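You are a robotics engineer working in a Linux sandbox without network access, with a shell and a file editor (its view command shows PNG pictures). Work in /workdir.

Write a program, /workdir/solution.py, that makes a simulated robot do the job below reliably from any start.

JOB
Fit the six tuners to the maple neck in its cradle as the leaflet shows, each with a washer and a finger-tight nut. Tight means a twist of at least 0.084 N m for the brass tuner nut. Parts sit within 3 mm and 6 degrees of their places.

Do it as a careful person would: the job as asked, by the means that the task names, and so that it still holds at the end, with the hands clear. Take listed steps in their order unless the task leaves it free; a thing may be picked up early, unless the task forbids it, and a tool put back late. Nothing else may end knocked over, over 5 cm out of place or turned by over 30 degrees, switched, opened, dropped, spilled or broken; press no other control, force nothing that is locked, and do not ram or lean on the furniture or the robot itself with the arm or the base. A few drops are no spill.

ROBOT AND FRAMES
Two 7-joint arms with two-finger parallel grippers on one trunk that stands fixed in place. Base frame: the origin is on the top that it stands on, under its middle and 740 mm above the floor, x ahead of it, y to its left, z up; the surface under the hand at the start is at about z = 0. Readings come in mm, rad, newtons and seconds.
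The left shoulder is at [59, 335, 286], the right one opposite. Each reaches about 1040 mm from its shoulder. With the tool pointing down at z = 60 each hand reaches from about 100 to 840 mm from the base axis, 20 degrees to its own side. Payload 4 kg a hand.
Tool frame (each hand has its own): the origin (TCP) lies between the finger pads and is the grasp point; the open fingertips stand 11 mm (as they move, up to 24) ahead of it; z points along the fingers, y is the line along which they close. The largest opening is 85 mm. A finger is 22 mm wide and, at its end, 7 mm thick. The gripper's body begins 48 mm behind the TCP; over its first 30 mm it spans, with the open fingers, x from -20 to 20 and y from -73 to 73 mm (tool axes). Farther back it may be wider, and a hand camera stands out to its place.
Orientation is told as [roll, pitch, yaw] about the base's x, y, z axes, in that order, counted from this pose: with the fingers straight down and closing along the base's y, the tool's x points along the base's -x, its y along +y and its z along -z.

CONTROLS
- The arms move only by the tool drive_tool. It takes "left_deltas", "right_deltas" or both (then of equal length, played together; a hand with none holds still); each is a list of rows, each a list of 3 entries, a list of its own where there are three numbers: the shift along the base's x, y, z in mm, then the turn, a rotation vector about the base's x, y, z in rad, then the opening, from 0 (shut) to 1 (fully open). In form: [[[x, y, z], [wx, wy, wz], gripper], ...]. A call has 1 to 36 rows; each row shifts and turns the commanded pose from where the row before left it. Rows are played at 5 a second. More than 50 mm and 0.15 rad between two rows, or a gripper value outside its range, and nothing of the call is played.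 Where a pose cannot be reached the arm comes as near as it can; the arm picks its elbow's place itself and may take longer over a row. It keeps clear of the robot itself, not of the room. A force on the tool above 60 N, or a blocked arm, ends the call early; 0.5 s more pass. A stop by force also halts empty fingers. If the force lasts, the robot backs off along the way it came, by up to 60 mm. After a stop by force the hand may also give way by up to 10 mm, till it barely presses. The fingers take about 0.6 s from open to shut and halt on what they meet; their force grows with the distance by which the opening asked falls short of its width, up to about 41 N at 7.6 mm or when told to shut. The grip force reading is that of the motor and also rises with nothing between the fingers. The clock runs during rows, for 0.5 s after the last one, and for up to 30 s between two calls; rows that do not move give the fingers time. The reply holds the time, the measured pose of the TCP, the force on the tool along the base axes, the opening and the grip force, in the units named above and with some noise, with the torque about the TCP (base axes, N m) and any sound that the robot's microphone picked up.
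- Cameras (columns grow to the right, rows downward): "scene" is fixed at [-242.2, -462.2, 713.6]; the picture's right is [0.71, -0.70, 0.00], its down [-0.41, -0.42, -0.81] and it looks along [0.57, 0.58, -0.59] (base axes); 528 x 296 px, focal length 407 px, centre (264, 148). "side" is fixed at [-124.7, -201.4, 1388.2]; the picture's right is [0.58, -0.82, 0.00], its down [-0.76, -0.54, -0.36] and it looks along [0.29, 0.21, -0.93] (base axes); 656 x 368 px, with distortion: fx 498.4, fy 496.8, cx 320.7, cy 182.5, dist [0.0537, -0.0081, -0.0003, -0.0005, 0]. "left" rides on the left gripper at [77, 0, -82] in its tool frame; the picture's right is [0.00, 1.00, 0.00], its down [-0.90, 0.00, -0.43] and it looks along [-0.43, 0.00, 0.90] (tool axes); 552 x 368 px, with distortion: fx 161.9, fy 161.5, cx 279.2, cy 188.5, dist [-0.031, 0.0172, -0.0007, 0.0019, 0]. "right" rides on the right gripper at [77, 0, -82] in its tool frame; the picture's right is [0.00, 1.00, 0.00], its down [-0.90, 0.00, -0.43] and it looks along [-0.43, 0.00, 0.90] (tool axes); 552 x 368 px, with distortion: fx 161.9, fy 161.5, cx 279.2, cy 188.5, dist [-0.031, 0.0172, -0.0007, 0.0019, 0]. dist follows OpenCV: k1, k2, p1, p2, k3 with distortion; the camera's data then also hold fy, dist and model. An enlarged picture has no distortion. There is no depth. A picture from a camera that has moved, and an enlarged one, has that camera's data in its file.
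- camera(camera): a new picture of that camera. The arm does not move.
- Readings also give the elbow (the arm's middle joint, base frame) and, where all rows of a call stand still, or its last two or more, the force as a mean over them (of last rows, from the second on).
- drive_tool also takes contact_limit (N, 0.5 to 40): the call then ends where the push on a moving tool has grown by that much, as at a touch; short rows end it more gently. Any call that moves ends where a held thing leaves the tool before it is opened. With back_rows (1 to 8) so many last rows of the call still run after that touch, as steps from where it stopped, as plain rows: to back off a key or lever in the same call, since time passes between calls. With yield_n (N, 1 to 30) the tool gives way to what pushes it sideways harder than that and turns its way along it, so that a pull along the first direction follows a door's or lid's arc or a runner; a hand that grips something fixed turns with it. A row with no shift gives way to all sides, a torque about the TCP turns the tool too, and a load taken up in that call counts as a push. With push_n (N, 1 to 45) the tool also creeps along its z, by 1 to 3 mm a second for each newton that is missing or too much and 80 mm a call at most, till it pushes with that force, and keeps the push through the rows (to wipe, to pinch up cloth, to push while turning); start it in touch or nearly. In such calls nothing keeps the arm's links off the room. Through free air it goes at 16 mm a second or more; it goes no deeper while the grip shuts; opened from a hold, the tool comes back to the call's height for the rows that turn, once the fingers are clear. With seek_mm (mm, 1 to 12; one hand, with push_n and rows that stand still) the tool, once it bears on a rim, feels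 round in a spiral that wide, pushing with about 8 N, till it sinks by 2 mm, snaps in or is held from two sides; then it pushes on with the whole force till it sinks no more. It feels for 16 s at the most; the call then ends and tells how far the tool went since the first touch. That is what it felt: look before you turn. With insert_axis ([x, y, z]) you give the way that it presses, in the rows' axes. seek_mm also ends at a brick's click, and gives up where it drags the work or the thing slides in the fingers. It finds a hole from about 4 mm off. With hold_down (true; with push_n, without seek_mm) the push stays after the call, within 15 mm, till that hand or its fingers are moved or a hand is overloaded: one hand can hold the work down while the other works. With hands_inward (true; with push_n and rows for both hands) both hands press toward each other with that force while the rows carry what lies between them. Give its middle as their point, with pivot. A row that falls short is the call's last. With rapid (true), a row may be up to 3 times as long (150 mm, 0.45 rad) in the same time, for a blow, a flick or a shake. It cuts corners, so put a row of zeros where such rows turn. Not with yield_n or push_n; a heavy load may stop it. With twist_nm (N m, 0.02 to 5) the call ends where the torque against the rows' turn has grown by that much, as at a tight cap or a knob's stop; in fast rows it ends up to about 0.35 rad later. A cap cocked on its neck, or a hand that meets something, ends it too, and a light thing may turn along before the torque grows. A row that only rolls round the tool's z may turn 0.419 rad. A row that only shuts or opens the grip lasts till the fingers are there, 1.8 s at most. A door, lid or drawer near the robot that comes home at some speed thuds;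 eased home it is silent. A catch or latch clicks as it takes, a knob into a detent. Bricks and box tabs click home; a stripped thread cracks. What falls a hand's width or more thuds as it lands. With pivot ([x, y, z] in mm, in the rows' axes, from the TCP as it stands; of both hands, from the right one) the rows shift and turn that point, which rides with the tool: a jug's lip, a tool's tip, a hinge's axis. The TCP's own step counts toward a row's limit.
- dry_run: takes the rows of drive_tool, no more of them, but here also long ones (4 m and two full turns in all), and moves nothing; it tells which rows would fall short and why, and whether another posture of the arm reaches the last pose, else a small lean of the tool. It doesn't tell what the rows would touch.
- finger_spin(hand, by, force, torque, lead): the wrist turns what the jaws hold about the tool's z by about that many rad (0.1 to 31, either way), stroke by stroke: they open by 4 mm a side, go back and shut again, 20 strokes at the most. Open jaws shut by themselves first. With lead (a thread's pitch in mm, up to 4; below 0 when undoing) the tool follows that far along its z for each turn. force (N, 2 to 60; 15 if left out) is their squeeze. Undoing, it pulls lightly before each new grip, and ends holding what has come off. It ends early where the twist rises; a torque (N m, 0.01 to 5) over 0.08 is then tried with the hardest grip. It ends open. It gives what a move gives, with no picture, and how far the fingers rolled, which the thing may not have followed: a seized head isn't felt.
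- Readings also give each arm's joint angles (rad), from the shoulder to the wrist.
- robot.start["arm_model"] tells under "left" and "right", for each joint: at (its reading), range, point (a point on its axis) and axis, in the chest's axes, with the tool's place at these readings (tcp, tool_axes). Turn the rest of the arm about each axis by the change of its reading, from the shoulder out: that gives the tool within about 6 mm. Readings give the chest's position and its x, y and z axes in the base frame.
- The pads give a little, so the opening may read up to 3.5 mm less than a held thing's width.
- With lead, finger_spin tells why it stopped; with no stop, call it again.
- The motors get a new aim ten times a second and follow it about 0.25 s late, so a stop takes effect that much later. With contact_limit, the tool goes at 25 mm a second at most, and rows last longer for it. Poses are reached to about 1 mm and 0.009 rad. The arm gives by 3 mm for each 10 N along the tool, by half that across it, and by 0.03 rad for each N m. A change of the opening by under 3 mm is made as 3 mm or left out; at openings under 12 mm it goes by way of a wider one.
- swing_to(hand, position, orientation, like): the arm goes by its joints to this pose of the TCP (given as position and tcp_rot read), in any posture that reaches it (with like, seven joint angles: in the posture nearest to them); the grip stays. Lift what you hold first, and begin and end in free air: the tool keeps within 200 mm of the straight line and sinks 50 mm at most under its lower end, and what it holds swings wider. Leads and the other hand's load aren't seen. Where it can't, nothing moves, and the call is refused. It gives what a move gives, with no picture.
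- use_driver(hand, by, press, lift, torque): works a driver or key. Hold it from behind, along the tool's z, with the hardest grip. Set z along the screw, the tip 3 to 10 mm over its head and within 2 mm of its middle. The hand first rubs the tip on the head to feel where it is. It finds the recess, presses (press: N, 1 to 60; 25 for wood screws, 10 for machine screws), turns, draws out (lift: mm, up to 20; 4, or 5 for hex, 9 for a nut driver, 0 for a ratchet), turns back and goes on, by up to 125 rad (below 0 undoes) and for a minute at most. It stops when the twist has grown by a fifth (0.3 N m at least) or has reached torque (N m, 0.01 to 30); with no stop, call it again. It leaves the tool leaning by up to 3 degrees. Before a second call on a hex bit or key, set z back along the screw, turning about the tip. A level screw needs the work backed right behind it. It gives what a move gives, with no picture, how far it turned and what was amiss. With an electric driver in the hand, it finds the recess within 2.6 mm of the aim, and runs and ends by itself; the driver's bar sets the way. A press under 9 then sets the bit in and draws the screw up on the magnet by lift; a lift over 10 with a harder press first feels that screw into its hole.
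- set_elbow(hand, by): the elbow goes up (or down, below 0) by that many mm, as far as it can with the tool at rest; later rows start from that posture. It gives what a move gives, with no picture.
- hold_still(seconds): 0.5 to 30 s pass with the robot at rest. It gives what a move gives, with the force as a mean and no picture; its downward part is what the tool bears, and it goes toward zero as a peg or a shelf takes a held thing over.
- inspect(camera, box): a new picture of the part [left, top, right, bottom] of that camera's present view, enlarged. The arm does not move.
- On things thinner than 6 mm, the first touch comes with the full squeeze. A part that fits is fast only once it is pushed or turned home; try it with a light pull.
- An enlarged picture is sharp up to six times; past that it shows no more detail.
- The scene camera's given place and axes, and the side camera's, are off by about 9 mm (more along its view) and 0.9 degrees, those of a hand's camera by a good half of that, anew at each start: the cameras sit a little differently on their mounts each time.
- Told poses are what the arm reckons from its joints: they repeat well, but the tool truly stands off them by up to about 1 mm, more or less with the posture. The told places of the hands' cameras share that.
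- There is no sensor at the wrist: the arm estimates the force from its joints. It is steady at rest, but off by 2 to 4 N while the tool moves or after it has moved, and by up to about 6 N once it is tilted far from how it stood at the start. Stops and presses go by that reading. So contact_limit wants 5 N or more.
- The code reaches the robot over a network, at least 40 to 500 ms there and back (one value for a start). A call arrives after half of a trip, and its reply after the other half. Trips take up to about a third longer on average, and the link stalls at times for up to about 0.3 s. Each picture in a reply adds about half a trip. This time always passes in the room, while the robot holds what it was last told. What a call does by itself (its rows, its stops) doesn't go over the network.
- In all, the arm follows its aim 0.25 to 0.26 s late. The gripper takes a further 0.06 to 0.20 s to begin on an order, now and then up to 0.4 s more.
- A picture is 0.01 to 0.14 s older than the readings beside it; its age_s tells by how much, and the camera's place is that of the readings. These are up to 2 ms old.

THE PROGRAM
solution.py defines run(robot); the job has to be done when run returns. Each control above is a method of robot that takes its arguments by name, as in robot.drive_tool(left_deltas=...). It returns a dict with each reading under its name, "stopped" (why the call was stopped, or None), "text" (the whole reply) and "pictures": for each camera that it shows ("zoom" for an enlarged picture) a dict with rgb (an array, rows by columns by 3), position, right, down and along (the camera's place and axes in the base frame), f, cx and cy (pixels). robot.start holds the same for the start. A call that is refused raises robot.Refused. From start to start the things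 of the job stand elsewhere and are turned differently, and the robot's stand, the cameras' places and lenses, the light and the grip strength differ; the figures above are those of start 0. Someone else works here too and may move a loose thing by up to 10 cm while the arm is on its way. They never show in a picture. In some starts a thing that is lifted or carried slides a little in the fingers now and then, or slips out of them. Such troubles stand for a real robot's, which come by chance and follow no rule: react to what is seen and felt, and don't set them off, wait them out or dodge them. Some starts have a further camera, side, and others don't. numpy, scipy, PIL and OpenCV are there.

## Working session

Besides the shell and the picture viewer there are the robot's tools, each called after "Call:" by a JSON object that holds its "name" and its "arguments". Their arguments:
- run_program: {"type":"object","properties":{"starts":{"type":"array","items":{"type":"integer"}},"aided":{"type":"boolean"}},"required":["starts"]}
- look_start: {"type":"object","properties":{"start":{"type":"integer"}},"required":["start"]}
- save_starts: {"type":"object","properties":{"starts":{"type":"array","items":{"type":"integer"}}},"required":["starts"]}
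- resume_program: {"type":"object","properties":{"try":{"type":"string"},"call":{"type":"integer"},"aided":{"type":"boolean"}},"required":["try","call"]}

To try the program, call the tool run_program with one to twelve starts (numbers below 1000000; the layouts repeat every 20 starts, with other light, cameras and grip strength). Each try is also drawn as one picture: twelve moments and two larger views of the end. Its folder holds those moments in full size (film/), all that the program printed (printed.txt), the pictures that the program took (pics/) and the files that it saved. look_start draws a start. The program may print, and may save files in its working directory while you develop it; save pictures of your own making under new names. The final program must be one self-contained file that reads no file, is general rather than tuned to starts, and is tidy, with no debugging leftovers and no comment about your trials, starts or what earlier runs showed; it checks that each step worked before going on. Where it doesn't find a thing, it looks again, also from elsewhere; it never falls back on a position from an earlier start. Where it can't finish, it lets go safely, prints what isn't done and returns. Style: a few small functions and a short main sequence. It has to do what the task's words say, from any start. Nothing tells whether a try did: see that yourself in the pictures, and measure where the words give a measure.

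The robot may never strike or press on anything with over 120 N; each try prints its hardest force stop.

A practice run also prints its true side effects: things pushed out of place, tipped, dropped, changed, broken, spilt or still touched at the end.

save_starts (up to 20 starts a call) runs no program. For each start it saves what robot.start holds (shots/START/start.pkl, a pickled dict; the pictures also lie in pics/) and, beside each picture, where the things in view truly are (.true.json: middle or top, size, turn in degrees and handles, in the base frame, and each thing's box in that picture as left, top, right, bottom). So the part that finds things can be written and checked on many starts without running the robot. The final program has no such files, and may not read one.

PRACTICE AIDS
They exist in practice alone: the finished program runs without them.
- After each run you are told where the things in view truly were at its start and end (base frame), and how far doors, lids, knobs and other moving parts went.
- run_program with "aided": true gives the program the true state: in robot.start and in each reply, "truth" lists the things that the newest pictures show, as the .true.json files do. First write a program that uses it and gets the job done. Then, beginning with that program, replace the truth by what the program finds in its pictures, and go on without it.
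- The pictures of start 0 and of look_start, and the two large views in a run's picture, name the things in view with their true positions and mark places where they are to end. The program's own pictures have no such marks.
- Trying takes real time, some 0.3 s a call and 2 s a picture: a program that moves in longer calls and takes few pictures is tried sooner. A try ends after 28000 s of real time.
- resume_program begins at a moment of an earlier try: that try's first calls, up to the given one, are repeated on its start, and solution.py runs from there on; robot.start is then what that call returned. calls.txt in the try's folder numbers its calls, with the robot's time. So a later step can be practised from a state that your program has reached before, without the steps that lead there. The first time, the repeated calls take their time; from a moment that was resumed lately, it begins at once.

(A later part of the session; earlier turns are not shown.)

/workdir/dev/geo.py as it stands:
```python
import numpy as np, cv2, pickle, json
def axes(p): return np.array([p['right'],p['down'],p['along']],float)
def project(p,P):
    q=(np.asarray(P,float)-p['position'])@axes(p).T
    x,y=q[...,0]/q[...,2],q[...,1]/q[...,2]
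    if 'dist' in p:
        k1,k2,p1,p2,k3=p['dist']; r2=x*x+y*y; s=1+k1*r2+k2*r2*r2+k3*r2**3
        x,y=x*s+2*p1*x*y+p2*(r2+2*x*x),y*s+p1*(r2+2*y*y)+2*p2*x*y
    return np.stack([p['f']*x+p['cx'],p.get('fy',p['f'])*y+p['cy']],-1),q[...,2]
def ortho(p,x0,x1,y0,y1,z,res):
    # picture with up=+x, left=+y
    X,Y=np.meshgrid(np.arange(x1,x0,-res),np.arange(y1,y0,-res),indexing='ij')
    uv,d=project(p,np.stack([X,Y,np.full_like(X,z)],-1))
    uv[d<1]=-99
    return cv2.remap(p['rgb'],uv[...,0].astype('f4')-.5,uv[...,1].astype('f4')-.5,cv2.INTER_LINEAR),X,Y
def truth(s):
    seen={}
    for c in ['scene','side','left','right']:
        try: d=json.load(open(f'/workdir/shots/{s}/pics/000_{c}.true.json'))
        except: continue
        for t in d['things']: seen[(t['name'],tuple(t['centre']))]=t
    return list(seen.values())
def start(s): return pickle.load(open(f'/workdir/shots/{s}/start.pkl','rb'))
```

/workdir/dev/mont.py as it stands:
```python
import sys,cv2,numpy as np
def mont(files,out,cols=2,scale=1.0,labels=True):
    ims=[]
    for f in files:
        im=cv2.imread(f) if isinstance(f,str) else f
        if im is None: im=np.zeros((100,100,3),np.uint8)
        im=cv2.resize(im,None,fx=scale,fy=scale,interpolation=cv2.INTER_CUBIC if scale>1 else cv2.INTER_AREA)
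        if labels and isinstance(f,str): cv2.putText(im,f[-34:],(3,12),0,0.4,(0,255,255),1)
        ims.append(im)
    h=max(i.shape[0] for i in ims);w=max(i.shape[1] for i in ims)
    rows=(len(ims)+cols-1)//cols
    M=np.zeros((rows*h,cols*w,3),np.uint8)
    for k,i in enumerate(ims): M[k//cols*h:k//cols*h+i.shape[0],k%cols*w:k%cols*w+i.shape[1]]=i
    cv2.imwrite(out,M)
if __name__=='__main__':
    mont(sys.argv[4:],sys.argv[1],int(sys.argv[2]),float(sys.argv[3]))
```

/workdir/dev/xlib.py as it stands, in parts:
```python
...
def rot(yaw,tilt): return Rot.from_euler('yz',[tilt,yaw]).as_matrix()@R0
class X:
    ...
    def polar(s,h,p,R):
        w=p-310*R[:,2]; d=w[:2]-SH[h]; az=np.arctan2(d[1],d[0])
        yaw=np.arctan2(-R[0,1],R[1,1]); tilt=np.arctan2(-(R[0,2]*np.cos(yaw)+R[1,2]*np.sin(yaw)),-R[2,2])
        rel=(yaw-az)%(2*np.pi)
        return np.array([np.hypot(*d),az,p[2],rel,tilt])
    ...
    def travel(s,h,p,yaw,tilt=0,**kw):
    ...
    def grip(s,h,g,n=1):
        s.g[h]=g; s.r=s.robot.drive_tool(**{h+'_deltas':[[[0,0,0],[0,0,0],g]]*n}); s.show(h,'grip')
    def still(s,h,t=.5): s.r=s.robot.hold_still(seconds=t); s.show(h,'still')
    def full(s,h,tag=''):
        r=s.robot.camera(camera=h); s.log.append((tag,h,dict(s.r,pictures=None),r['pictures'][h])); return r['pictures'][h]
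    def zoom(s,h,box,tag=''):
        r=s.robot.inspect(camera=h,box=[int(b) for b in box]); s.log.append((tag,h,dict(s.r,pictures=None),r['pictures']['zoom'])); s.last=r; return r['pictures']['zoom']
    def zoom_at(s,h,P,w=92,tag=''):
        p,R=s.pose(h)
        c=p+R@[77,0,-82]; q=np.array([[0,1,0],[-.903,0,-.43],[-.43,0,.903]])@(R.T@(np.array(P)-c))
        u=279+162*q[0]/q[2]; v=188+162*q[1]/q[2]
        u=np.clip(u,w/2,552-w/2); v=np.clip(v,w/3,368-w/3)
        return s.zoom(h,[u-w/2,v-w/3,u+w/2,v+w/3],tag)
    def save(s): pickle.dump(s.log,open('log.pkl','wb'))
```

View /workdir/view/a.png

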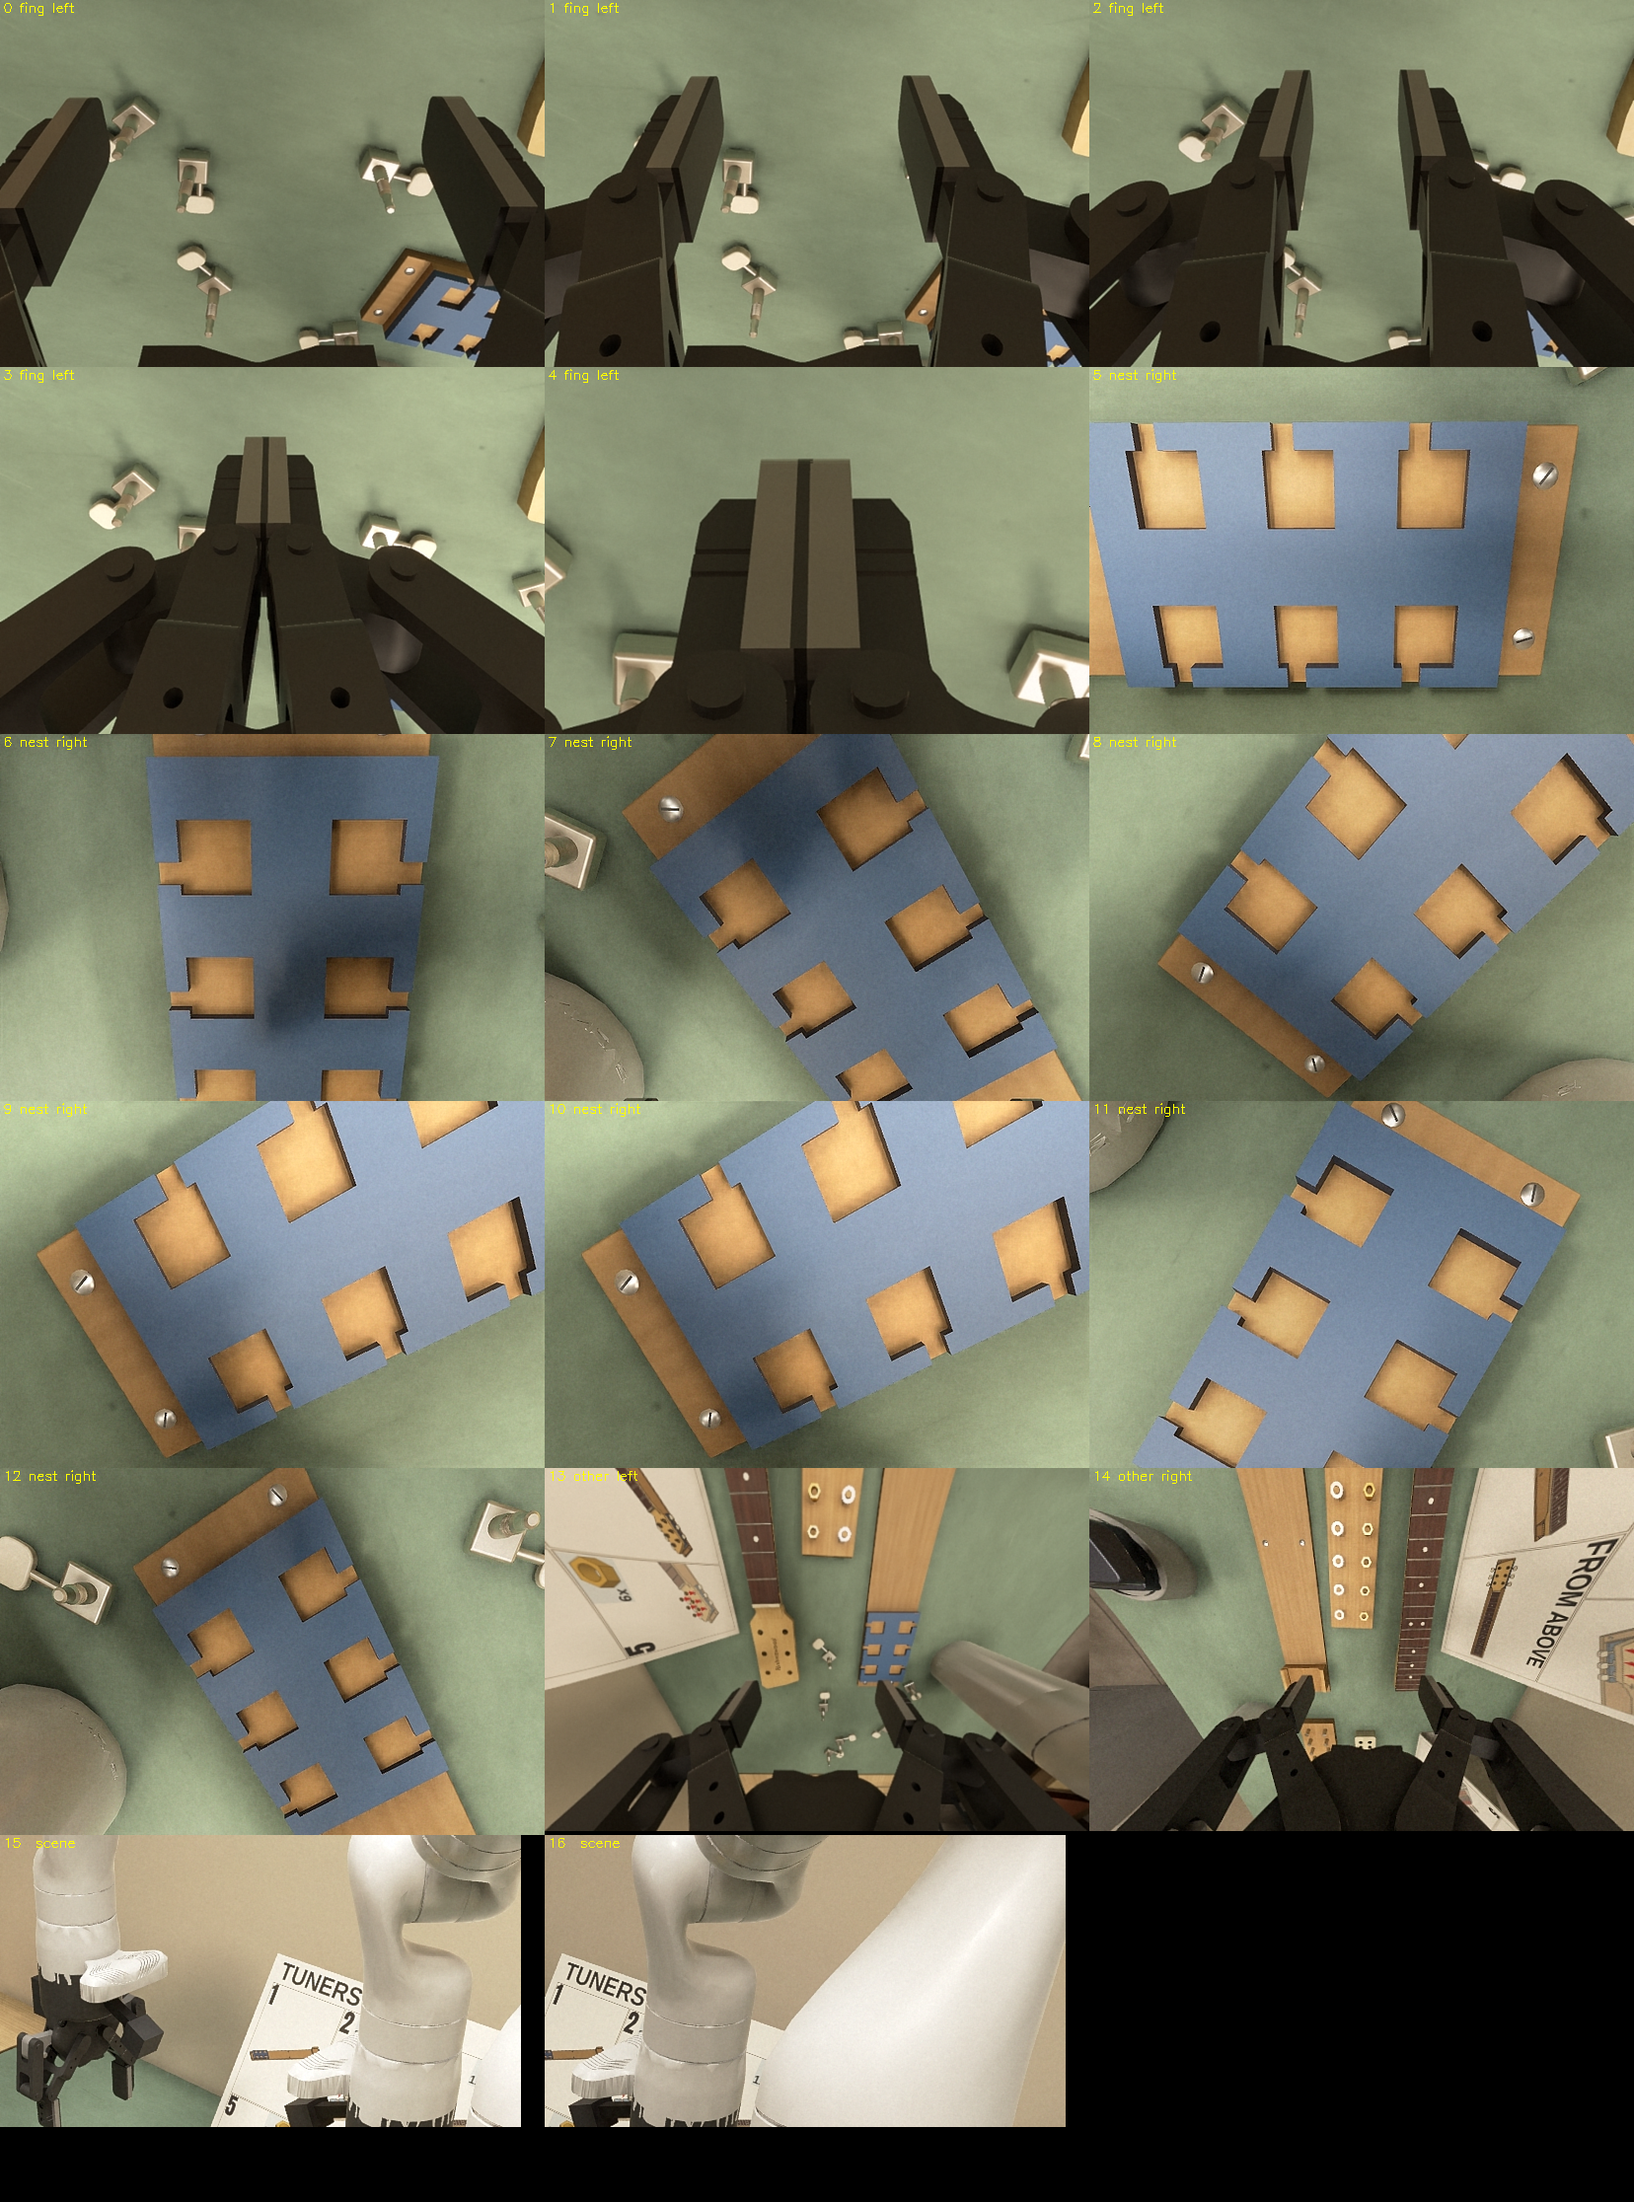

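```bash
cd /workdir; cat >> dev/geo.py <<'E'
def grid(p,x0,x1,y0,y1,z,res=0.125,step=10):
    im,X,Y=ortho(p,float(x0),x1,float(y0),y1,z,res); im=im[...,::-1].copy()
    for x in range(int(np.ceil(x0/step))*step,int(x1),step):
        r=int((x1-x)/res); cv2.line(im,(0,r),(12,r),(0,255,255),1); cv2.putText(im,str(x),(14,r+4),0,.35,(0,255,255),1)
        for y in range(int(np.ceil(y0/step))*step,int(y1),step): cv2.circle(im,(int((y1-y)/res),r),1,(0,0,255),-1)
    for y in range(int(np.ceil(y0/step))*step,int(y1),step):
        c=int((y1-y)/res); cv2.line(im,(c,0),(c,12),(0,255,255),1); cv2.putText(im,str(y),(c-10,24),0,.35,(0,255,255),1)
    return im
def log(run): return pickle.load(open(f'/workdir/runs/{run}/log.pkl','rb'))
E
python3 - <<'E'
import sys; sys.path.insert(0,'dev')
from geo import *
from mont import mont
L=log('004_start0')
mont([grid(L[i][3],150,260,245,405,13,.16) for i in (5,12)],'view/a.png',2,1)
E
```

```text
(no output)
```

View /workdir/view/a.png

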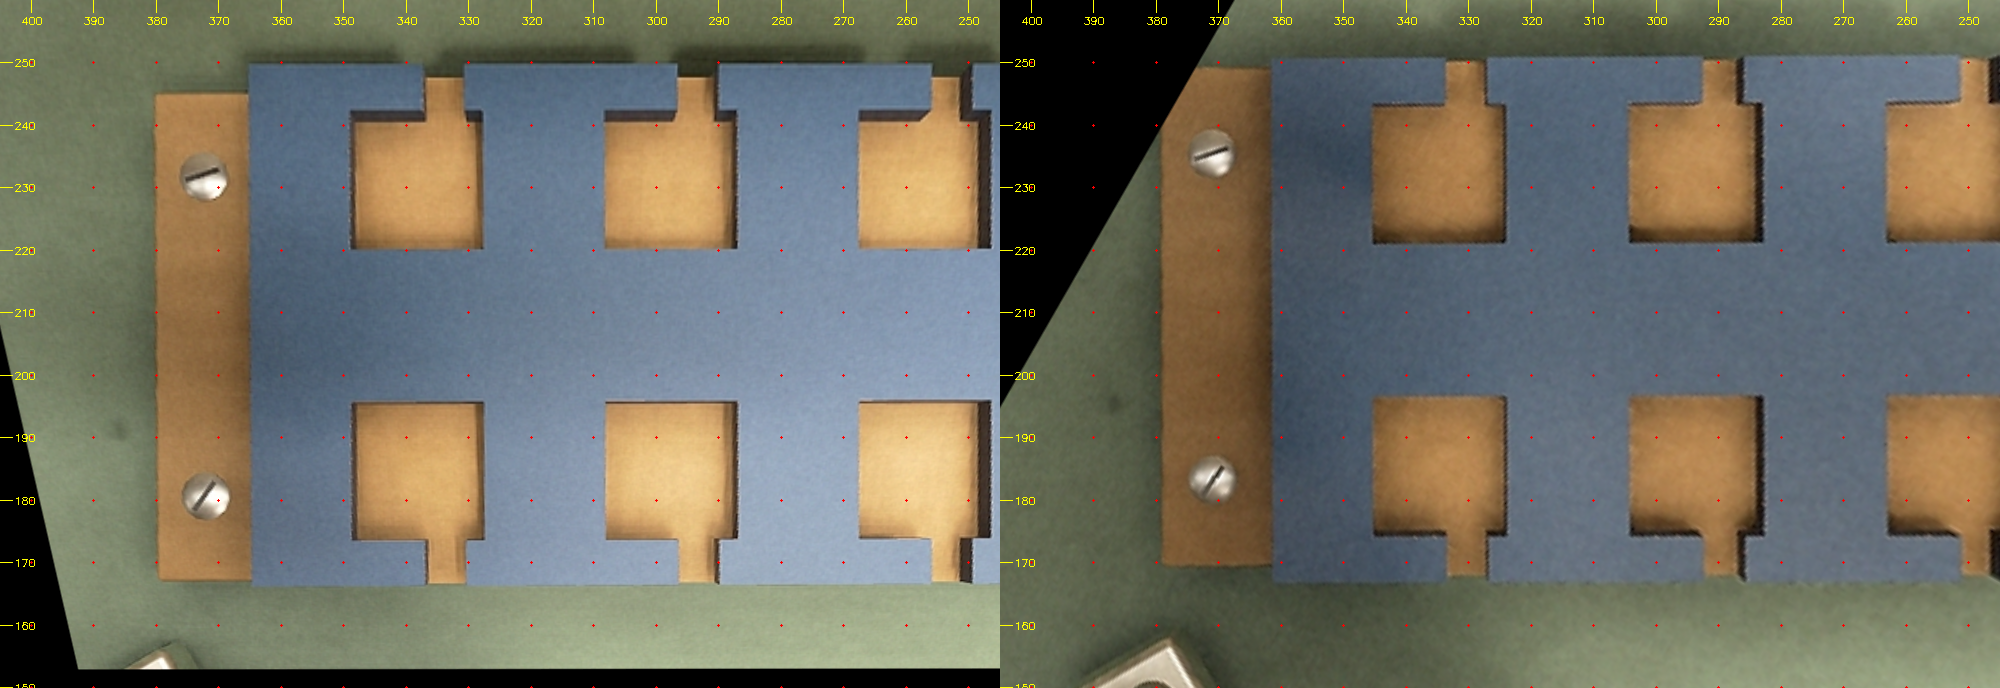

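```bash
cd /workdir; cat > dev/fitlib.py <<'E'
from geo import *
from scipy.spatial.transform import Rotation as Rot
from scipy.optimize import least_squares
from scipy.ndimage import map_coordinates
np.set_printoptions(precision=3,suppress=True,linewidth=170)
R0=np.diag([-1.,1,-1])
def corrected(p,d):
    """d: shift (camera axes), rotvec (camera axes, in 0.01 rad)"""
    A=axes(p); u,_,vt=np.linalg.svd(A); A=u@vt
    q=dict(p); q['position']=p['position']+A.T@d[:3]
    B=Rot.from_rotvec(d[3:6]*.01).as_matrix().T@A
    q['right'],q['down'],q['along']=B; return q
def seg(poly,step=2.,closed=True,n=None):
    poly=np.asarray(poly,float); P=[];T=[]
    for i in range(len(poly)-(0 if closed else 1)):
        a,b=poly[i],poly[(i+1)%len(poly)]; k=n[i] if n is not None else max(1,int(np.linalg.norm(b-a)/step))
        for t in (np.arange(k)+1)/(k+1): P.append(a+(b-a)*t); T.append((b-a)/np.linalg.norm(b-a))
    return np.array(P),np.array(T)
def edges(p,feat,P,T,r,signed=True):
    uv,_=project(p,P); uv2,_=project(p,P+T*.1); t=uv2-uv; t/=np.linalg.norm(t,axis=1)[:,None]
    n=np.c_[-t[:,1],t[:,0]]
    s=np.arange(-r-1,r+1.01,.5)
    prof=0
    for o in (-1.5,0,1.5):
        q=uv[:,None]+n[:,None]*s[None,:,None]+o*t[:,None]-.5
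        prof=prof+cv2.remap(feat,q[...,0].astype('f4'),q[...,1].astype('f4'),cv2.INTER_LINEAR,borderMode=cv2.BORDER_REPLICATE)/3
    g=prof[:,:-2]-prof[:,2:]
    if g.ndim==3: g=np.linalg.norm(g,axis=2)
    elif not signed: g=abs(g)
    k=np.clip((g*np.exp(-.3*(s[1:-1]/r)**2)).argmax(1),2,g.shape[1]-3); i=np.arange(len(k))
    w=np.stack([np.maximum(g[i,k+j]-.3*g[i,k],0) for j in range(-2,3)],1)+1e-9
    off=s[1:-1][k]+.5*(w@np.arange(-2,3))/w.sum(1)
    H,W=feat.shape[:2]
    ok=(uv[:,0]>r+2)&(uv[:,0]<W-r-2)&(uv[:,1]>r+2)&(uv[:,1]<H-r-2)
    return uv+n*off[:,None],n,g[i,k]*ok
def place(P,x):
    c,s=np.cos(x[3]),np.sin(x[3]); R=np.array([[c,-s,0],[s,c,0],[0,0,1]])
    return P@R.T+x[:3],R
def draw(p,P,q=None,scale=2):
    im=cv2.resize(p['rgb'][...,::-1],None,fx=scale,fy=scale,interpolation=cv2.INTER_CUBIC)
    for u in project(p,P)[0]:
        if np.all(abs(u)<3000): cv2.circle(im,(int(u[0]*scale*16-8),int(u[1]*scale*16-8)),16,(0,0,255),-1,cv2.LINE_AA,4)
    if q is not None:
        for u in q: cv2.circle(im,(int(u[0]*scale*16-8),int(u[1]*scale*16-8)),12,(0,255,0),-1,cv2.LINE_AA,4)
    return im
E
cat > dev/nestfit.py <<'E'
import sys; sys.path.insert(0,'dev')
from fitlib import *
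from mont import mont
L=log('004_start0'); V=[e[3] for e in L if e[0]=='nest']; del V[5]
def model(g):
    pitch,row,w,l,so,sw,hx,y0,y1=g
    pts=[(hx,y0)];n=[]
    for k in(-1,0,1):
        y=k*pitch
        pts+=[(hx,y-so-sw/2),(row+l/2,y-so-sw/2),(row+l/2,y-w/2),(row-l/2,y-w/2),(row-l/2,y+w/2),(row+l/2,y+w/2),(row+l/2,y-so+sw/2),(hx,y-so+sw/2)]
        n+=[10,2,0,8,8,8,4,2]
    pts+=[(hx,y1)]; n+=[10]
    pts=pts+[(-a,b) for a,b in pts[::-1]]; n=n+[20]+n[::-1]+[20]
    return seg([(a,b,0) for a,b in pts],n=n)
def blue(p):
    c=p['rgb'].astype('f4'); return np.clip((c[...,2]-c[...,0])/(c[...,2]+c[...,0]+40),-.02,.14)/.16
g=np.array([40,22.7,20.7,21.8,4.5,6.4,41,-62,66.]); x=np.array([208.5,294.5,16,0.]); d=np.zeros(6); J=np.zeros((len(V),6))
def unpack(v): return v[:9],v[9:13],v[13:19],v[19:].reshape(-1,6)
v=np.r_[g,x,d,J.ravel()]
for r in (25,20,14,8,4,3,3):
    g,x,d,J=unpack(v); P,T=model(g); W,R=place(P,x)
    E=[edges(corrected(p,d+j),blue(p),W,T@R.T,r) for p,j in zip(V,J)]
    def res(v):
        g,x,d,J=unpack(v); W,R=place(model(g)[0],x); out=[]
        for p,j,(q,n,s) in zip(V,J,E):
            e=((project(corrected(p,d+j),W)[0]-q)*n).sum(1)[s>.25]; sc=max(.3,r/6)
            out.append(e/np.sqrt(1+(e/sc)**2)/sc*.3)
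        return np.concatenate(out+[(J/[.35,.35,.35,.15,.15,.15]).ravel(),d/[4,4,4,1,1,1],(g-[40,22.7,20.7,21.8,4.5,6.4,41,-62,66.])*(0.01 if r<10 else 3)])
    sol=least_squares(res,v,max_nfev=15); v=sol.x
    print(r,*unpack(v)[:3],sol.cost)
g,x,d,J=unpack(v); print(J); print(np.sqrt(np.diag(np.linalg.inv(sol.jac.T@sol.jac)))[:19])
W,R=place(model(g)[0],x)
for p,j,(q,n,s) in zip(V,J,E): print(np.median(abs(((project(corrected(p,d+j),W)[0]-q)*n).sum(1)[s>.25])),(s>.25).sum())
mont([draw(corrected(V[i],d+J[i]),W,None,1.5) for i in (0,2,5,6)],'view/a.png',2,1)
E
python3 dev/nestfit.py
```

```text
25 [ 39.946  22.734  20.956  21.942   4.433   6.459  40.995 -62.016  65.948] [207.906 296.571  19.46    0.003] [-0.511  2.616 -2.798  0.61  -0.493 -0.212] 5.666681266384528
20 [ 39.931  22.742  21.035  22.01    4.404   6.489  40.984 -62.024  65.942] [207.902 296.566  19.55    0.003] [-0.436  2.822 -2.853  0.698 -0.53  -0.234] 7.570357887210722
14 [ 39.926  22.762  21.149  22.1     4.376   6.546  40.976 -62.019  65.934] [207.912 296.568  19.628   0.003] [-0.336  3.015 -2.925  0.784 -0.579 -0.263] 10.25308935887082
8 [ 41.182  23.535  22.036  23.04    4.41    7.133  42.241 -66.113  67.98 ] [207.884 295.799  19.533   0.003] [-0.408  4.684 -7.94   0.854 -0.613 -0.259] 7.184707071279987
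4 [ 41.354  23.637  22.134  23.146   4.422   7.169  42.412 -66.347  68.255] [207.868 295.696  19.587   0.002] [-0.374  4.918 -8.691  0.853 -0.656 -0.214] 12.088795290477568
3 [ 41.378  23.651  22.148  23.161   4.424   7.178  42.434 -66.378  68.296] [207.863 295.679  19.591   0.002] [-0.385  4.909 -8.807  0.831 -0.658 -0.192] 15.457832723146705
3 [ 41.372  23.649  22.144  23.16    4.423   7.174  42.428 -66.368  68.287] [207.864 295.683  19.589   0.002] [-0.371  4.91  -8.779  0.836 -0.663 -0.2  ] 15.466785660498013
[[-0.019  0.013  0.023  0.002  0.001 -0.003]
 [-0.093 -0.078 -0.104  0.027 -0.026 -0.014]
 [-0.096  0.134 -0.002 -0.045 -0.03   0.   ]
 [ 0.083  0.083 -0.047 -0.016  0.027  0.01 ]
 [ 0.027 -0.104 -0.027  0.035 -0.009  0.02 ]
 [ 0.124  0.177  0.007 -0.056  0.04  -0.018]
 [-0.03  -0.188  0.083  0.073 -0.018 -0.   ]]
[0.289 0.167 0.164 0.174 0.07  0.126 0.295 0.467 0.473 0.27  0.262 1.144 0.008 0.4   0.662 1.589 0.227 0.337 0.71 ]
0.12124830454691127 302
0.16857389098072917 240
0.11871558788896477 258
0.09183807075053368 232
0.10967060487376032 239
0.08455169685150742 245
0.1956116313244065 301
```

View /workdir/view/a.png

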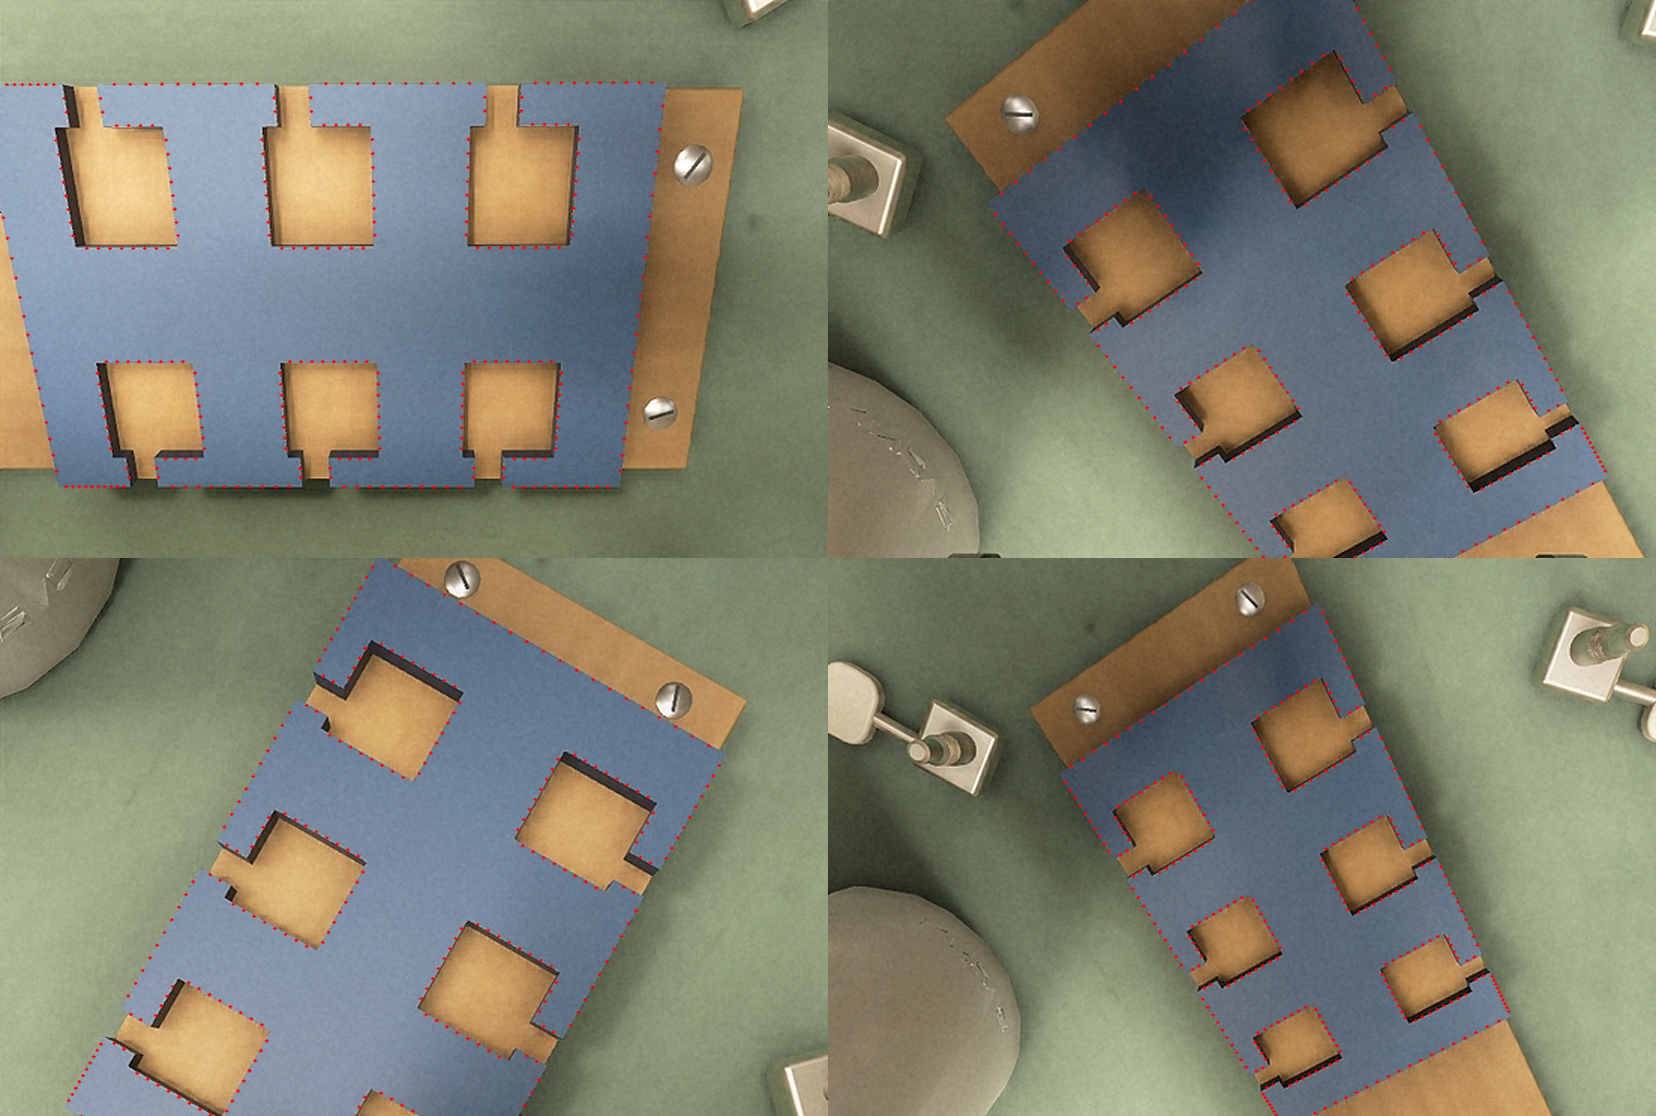

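```bash
cd /workdir; cat dev/xlib.py - > solution.py <<'E'
def blue_at(p):
    c=p['rgb'].astype('f4'); m=((c[...,2]-c[...,0])/(c[...,2]+c[...,0]+40)>.12)&(c[...,2]>c[...,1]*1.1)
    n,lab,st,cen=cv2.connectedComponentsWithStats(m.astype('u1')); k=1+st[1:,4].argmax()
    v,u=np.nonzero(lab==k); d=((u-p['cx'])/p['f'])[:,None]*p['right']+((v-p['cy'])/p['f'])[:,None]*p['down']+p['along']
    P=p['position']+d*((18-p['position'][2])/d[:,2])[:,None]
    return np.percentile(P,[1,99],axis=0).mean(0)
def run(robot):
    x=X(robot); L='left'; R='right'; d=np.radians
    x.show=lambda h,t='':(print(x.r['text'].split('\n')[-1][:200]) if 'reach' in x.r['text'] or x.r['stopped'] else None)
    T=robot.start['truth']; neck=np.array([t['centre'] for t in T if 'neck' in t['name']][0])
    far=neck[1]>220
    x.travel(R,[290,-480,250],d(-90))
    x.travel(L,[neck[0]-70,neck[1]+290,280],d(150 if far else 100))
    N=blue_at(x.full(L,'find')); print('nest',N,'neck',neck)
    def fingers(h):
        x.grip(h,1,3); x.zoom(h,[170,170,390,317],'open')
        x.grip(h,0,5); x.zoom(h,[220,180,340,260],'shut')
        x.grip(h,.17,5); x.zoom(h,[220,180,340,260],'part')
        x.grip(h,1,5)
    def views(h,spec):
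        for dx,dy,z,yaw,tilt in spec:
            p=N+[dx,dy,z]; Rm=rot(d(yaw),d(tilt)); v=x.polar(h,p,Rm)
            if not 255<v[0]<705 or not .35<v[3]<5.9: print('skip',dx,dy,z,yaw,v); continue
            c=p+Rm@[77,0,-82]; q=np.array([[0,1,0],[-.903,0,-.43],[-.43,0,.903]])@(Rm.T@(N-c))
            if not -1.<q[1]/q[2]<.25 or abs(q[0]/q[2])>1.2: print('unseen',dx,dy,z,yaw); continue
            x.travel(h,p,d(yaw),d(tilt)); x.still(h)
            x.zoom_at(h,N,min(330,max(92,162*190/q[2])),'nest')
    if far:
        x.travel(L,[260,720,200],d(270)); fingers(L); fingers(R)
        views(L,[(0,70,90,90,0),(0,50,280,90,0),(70,30,90,0,0),(130,30,170,-20,0),(100,100,250,135,0),(0,160,200,150,0),(-60,30,100,180,0),(-60,80,250,200,0),(80,-40,120,270,0),(60,0,300,270,0),(40,60,90,90,20),(30,0,140,270,-25),(0,40,120,110,-20),(60,0,120,330,20),(140,-60,200,290,0)])
    else:
        x.travel(L,[220,600,220],d(270)); fingers(L); fingers(R)
        views(R,[(0,-60,90,-90,0),(0,-50,280,-90,0),(70,-30,90,0,0),(130,-30,170,0,0),(100,-100,250,-45,0),(0,-160,200,-90,0),(-30,-70,100,-130,0),(0,-100,250,-170,0),(80,40,120,30,0),(60,0,300,0,0),(40,-60,90,-70,20),(30,-30,140,-90,-25),(60,0,120,0,20),(100,-20,180,20,-10)])
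        x.travel(R,[290,-400,250],d(-90))
        views(L,[(120,60,150,60,0),(120,0,280,40,0),(110,-70,120,0,0),(60,-130,100,-90,0),(30,-160,250,-120,0),(130,100,250,100,0),(100,50,100,60,20),(60,-80,120,-30,20),(20,-90,120,-90,-20)])
    x.save()
E
```

```text
(no output)
```

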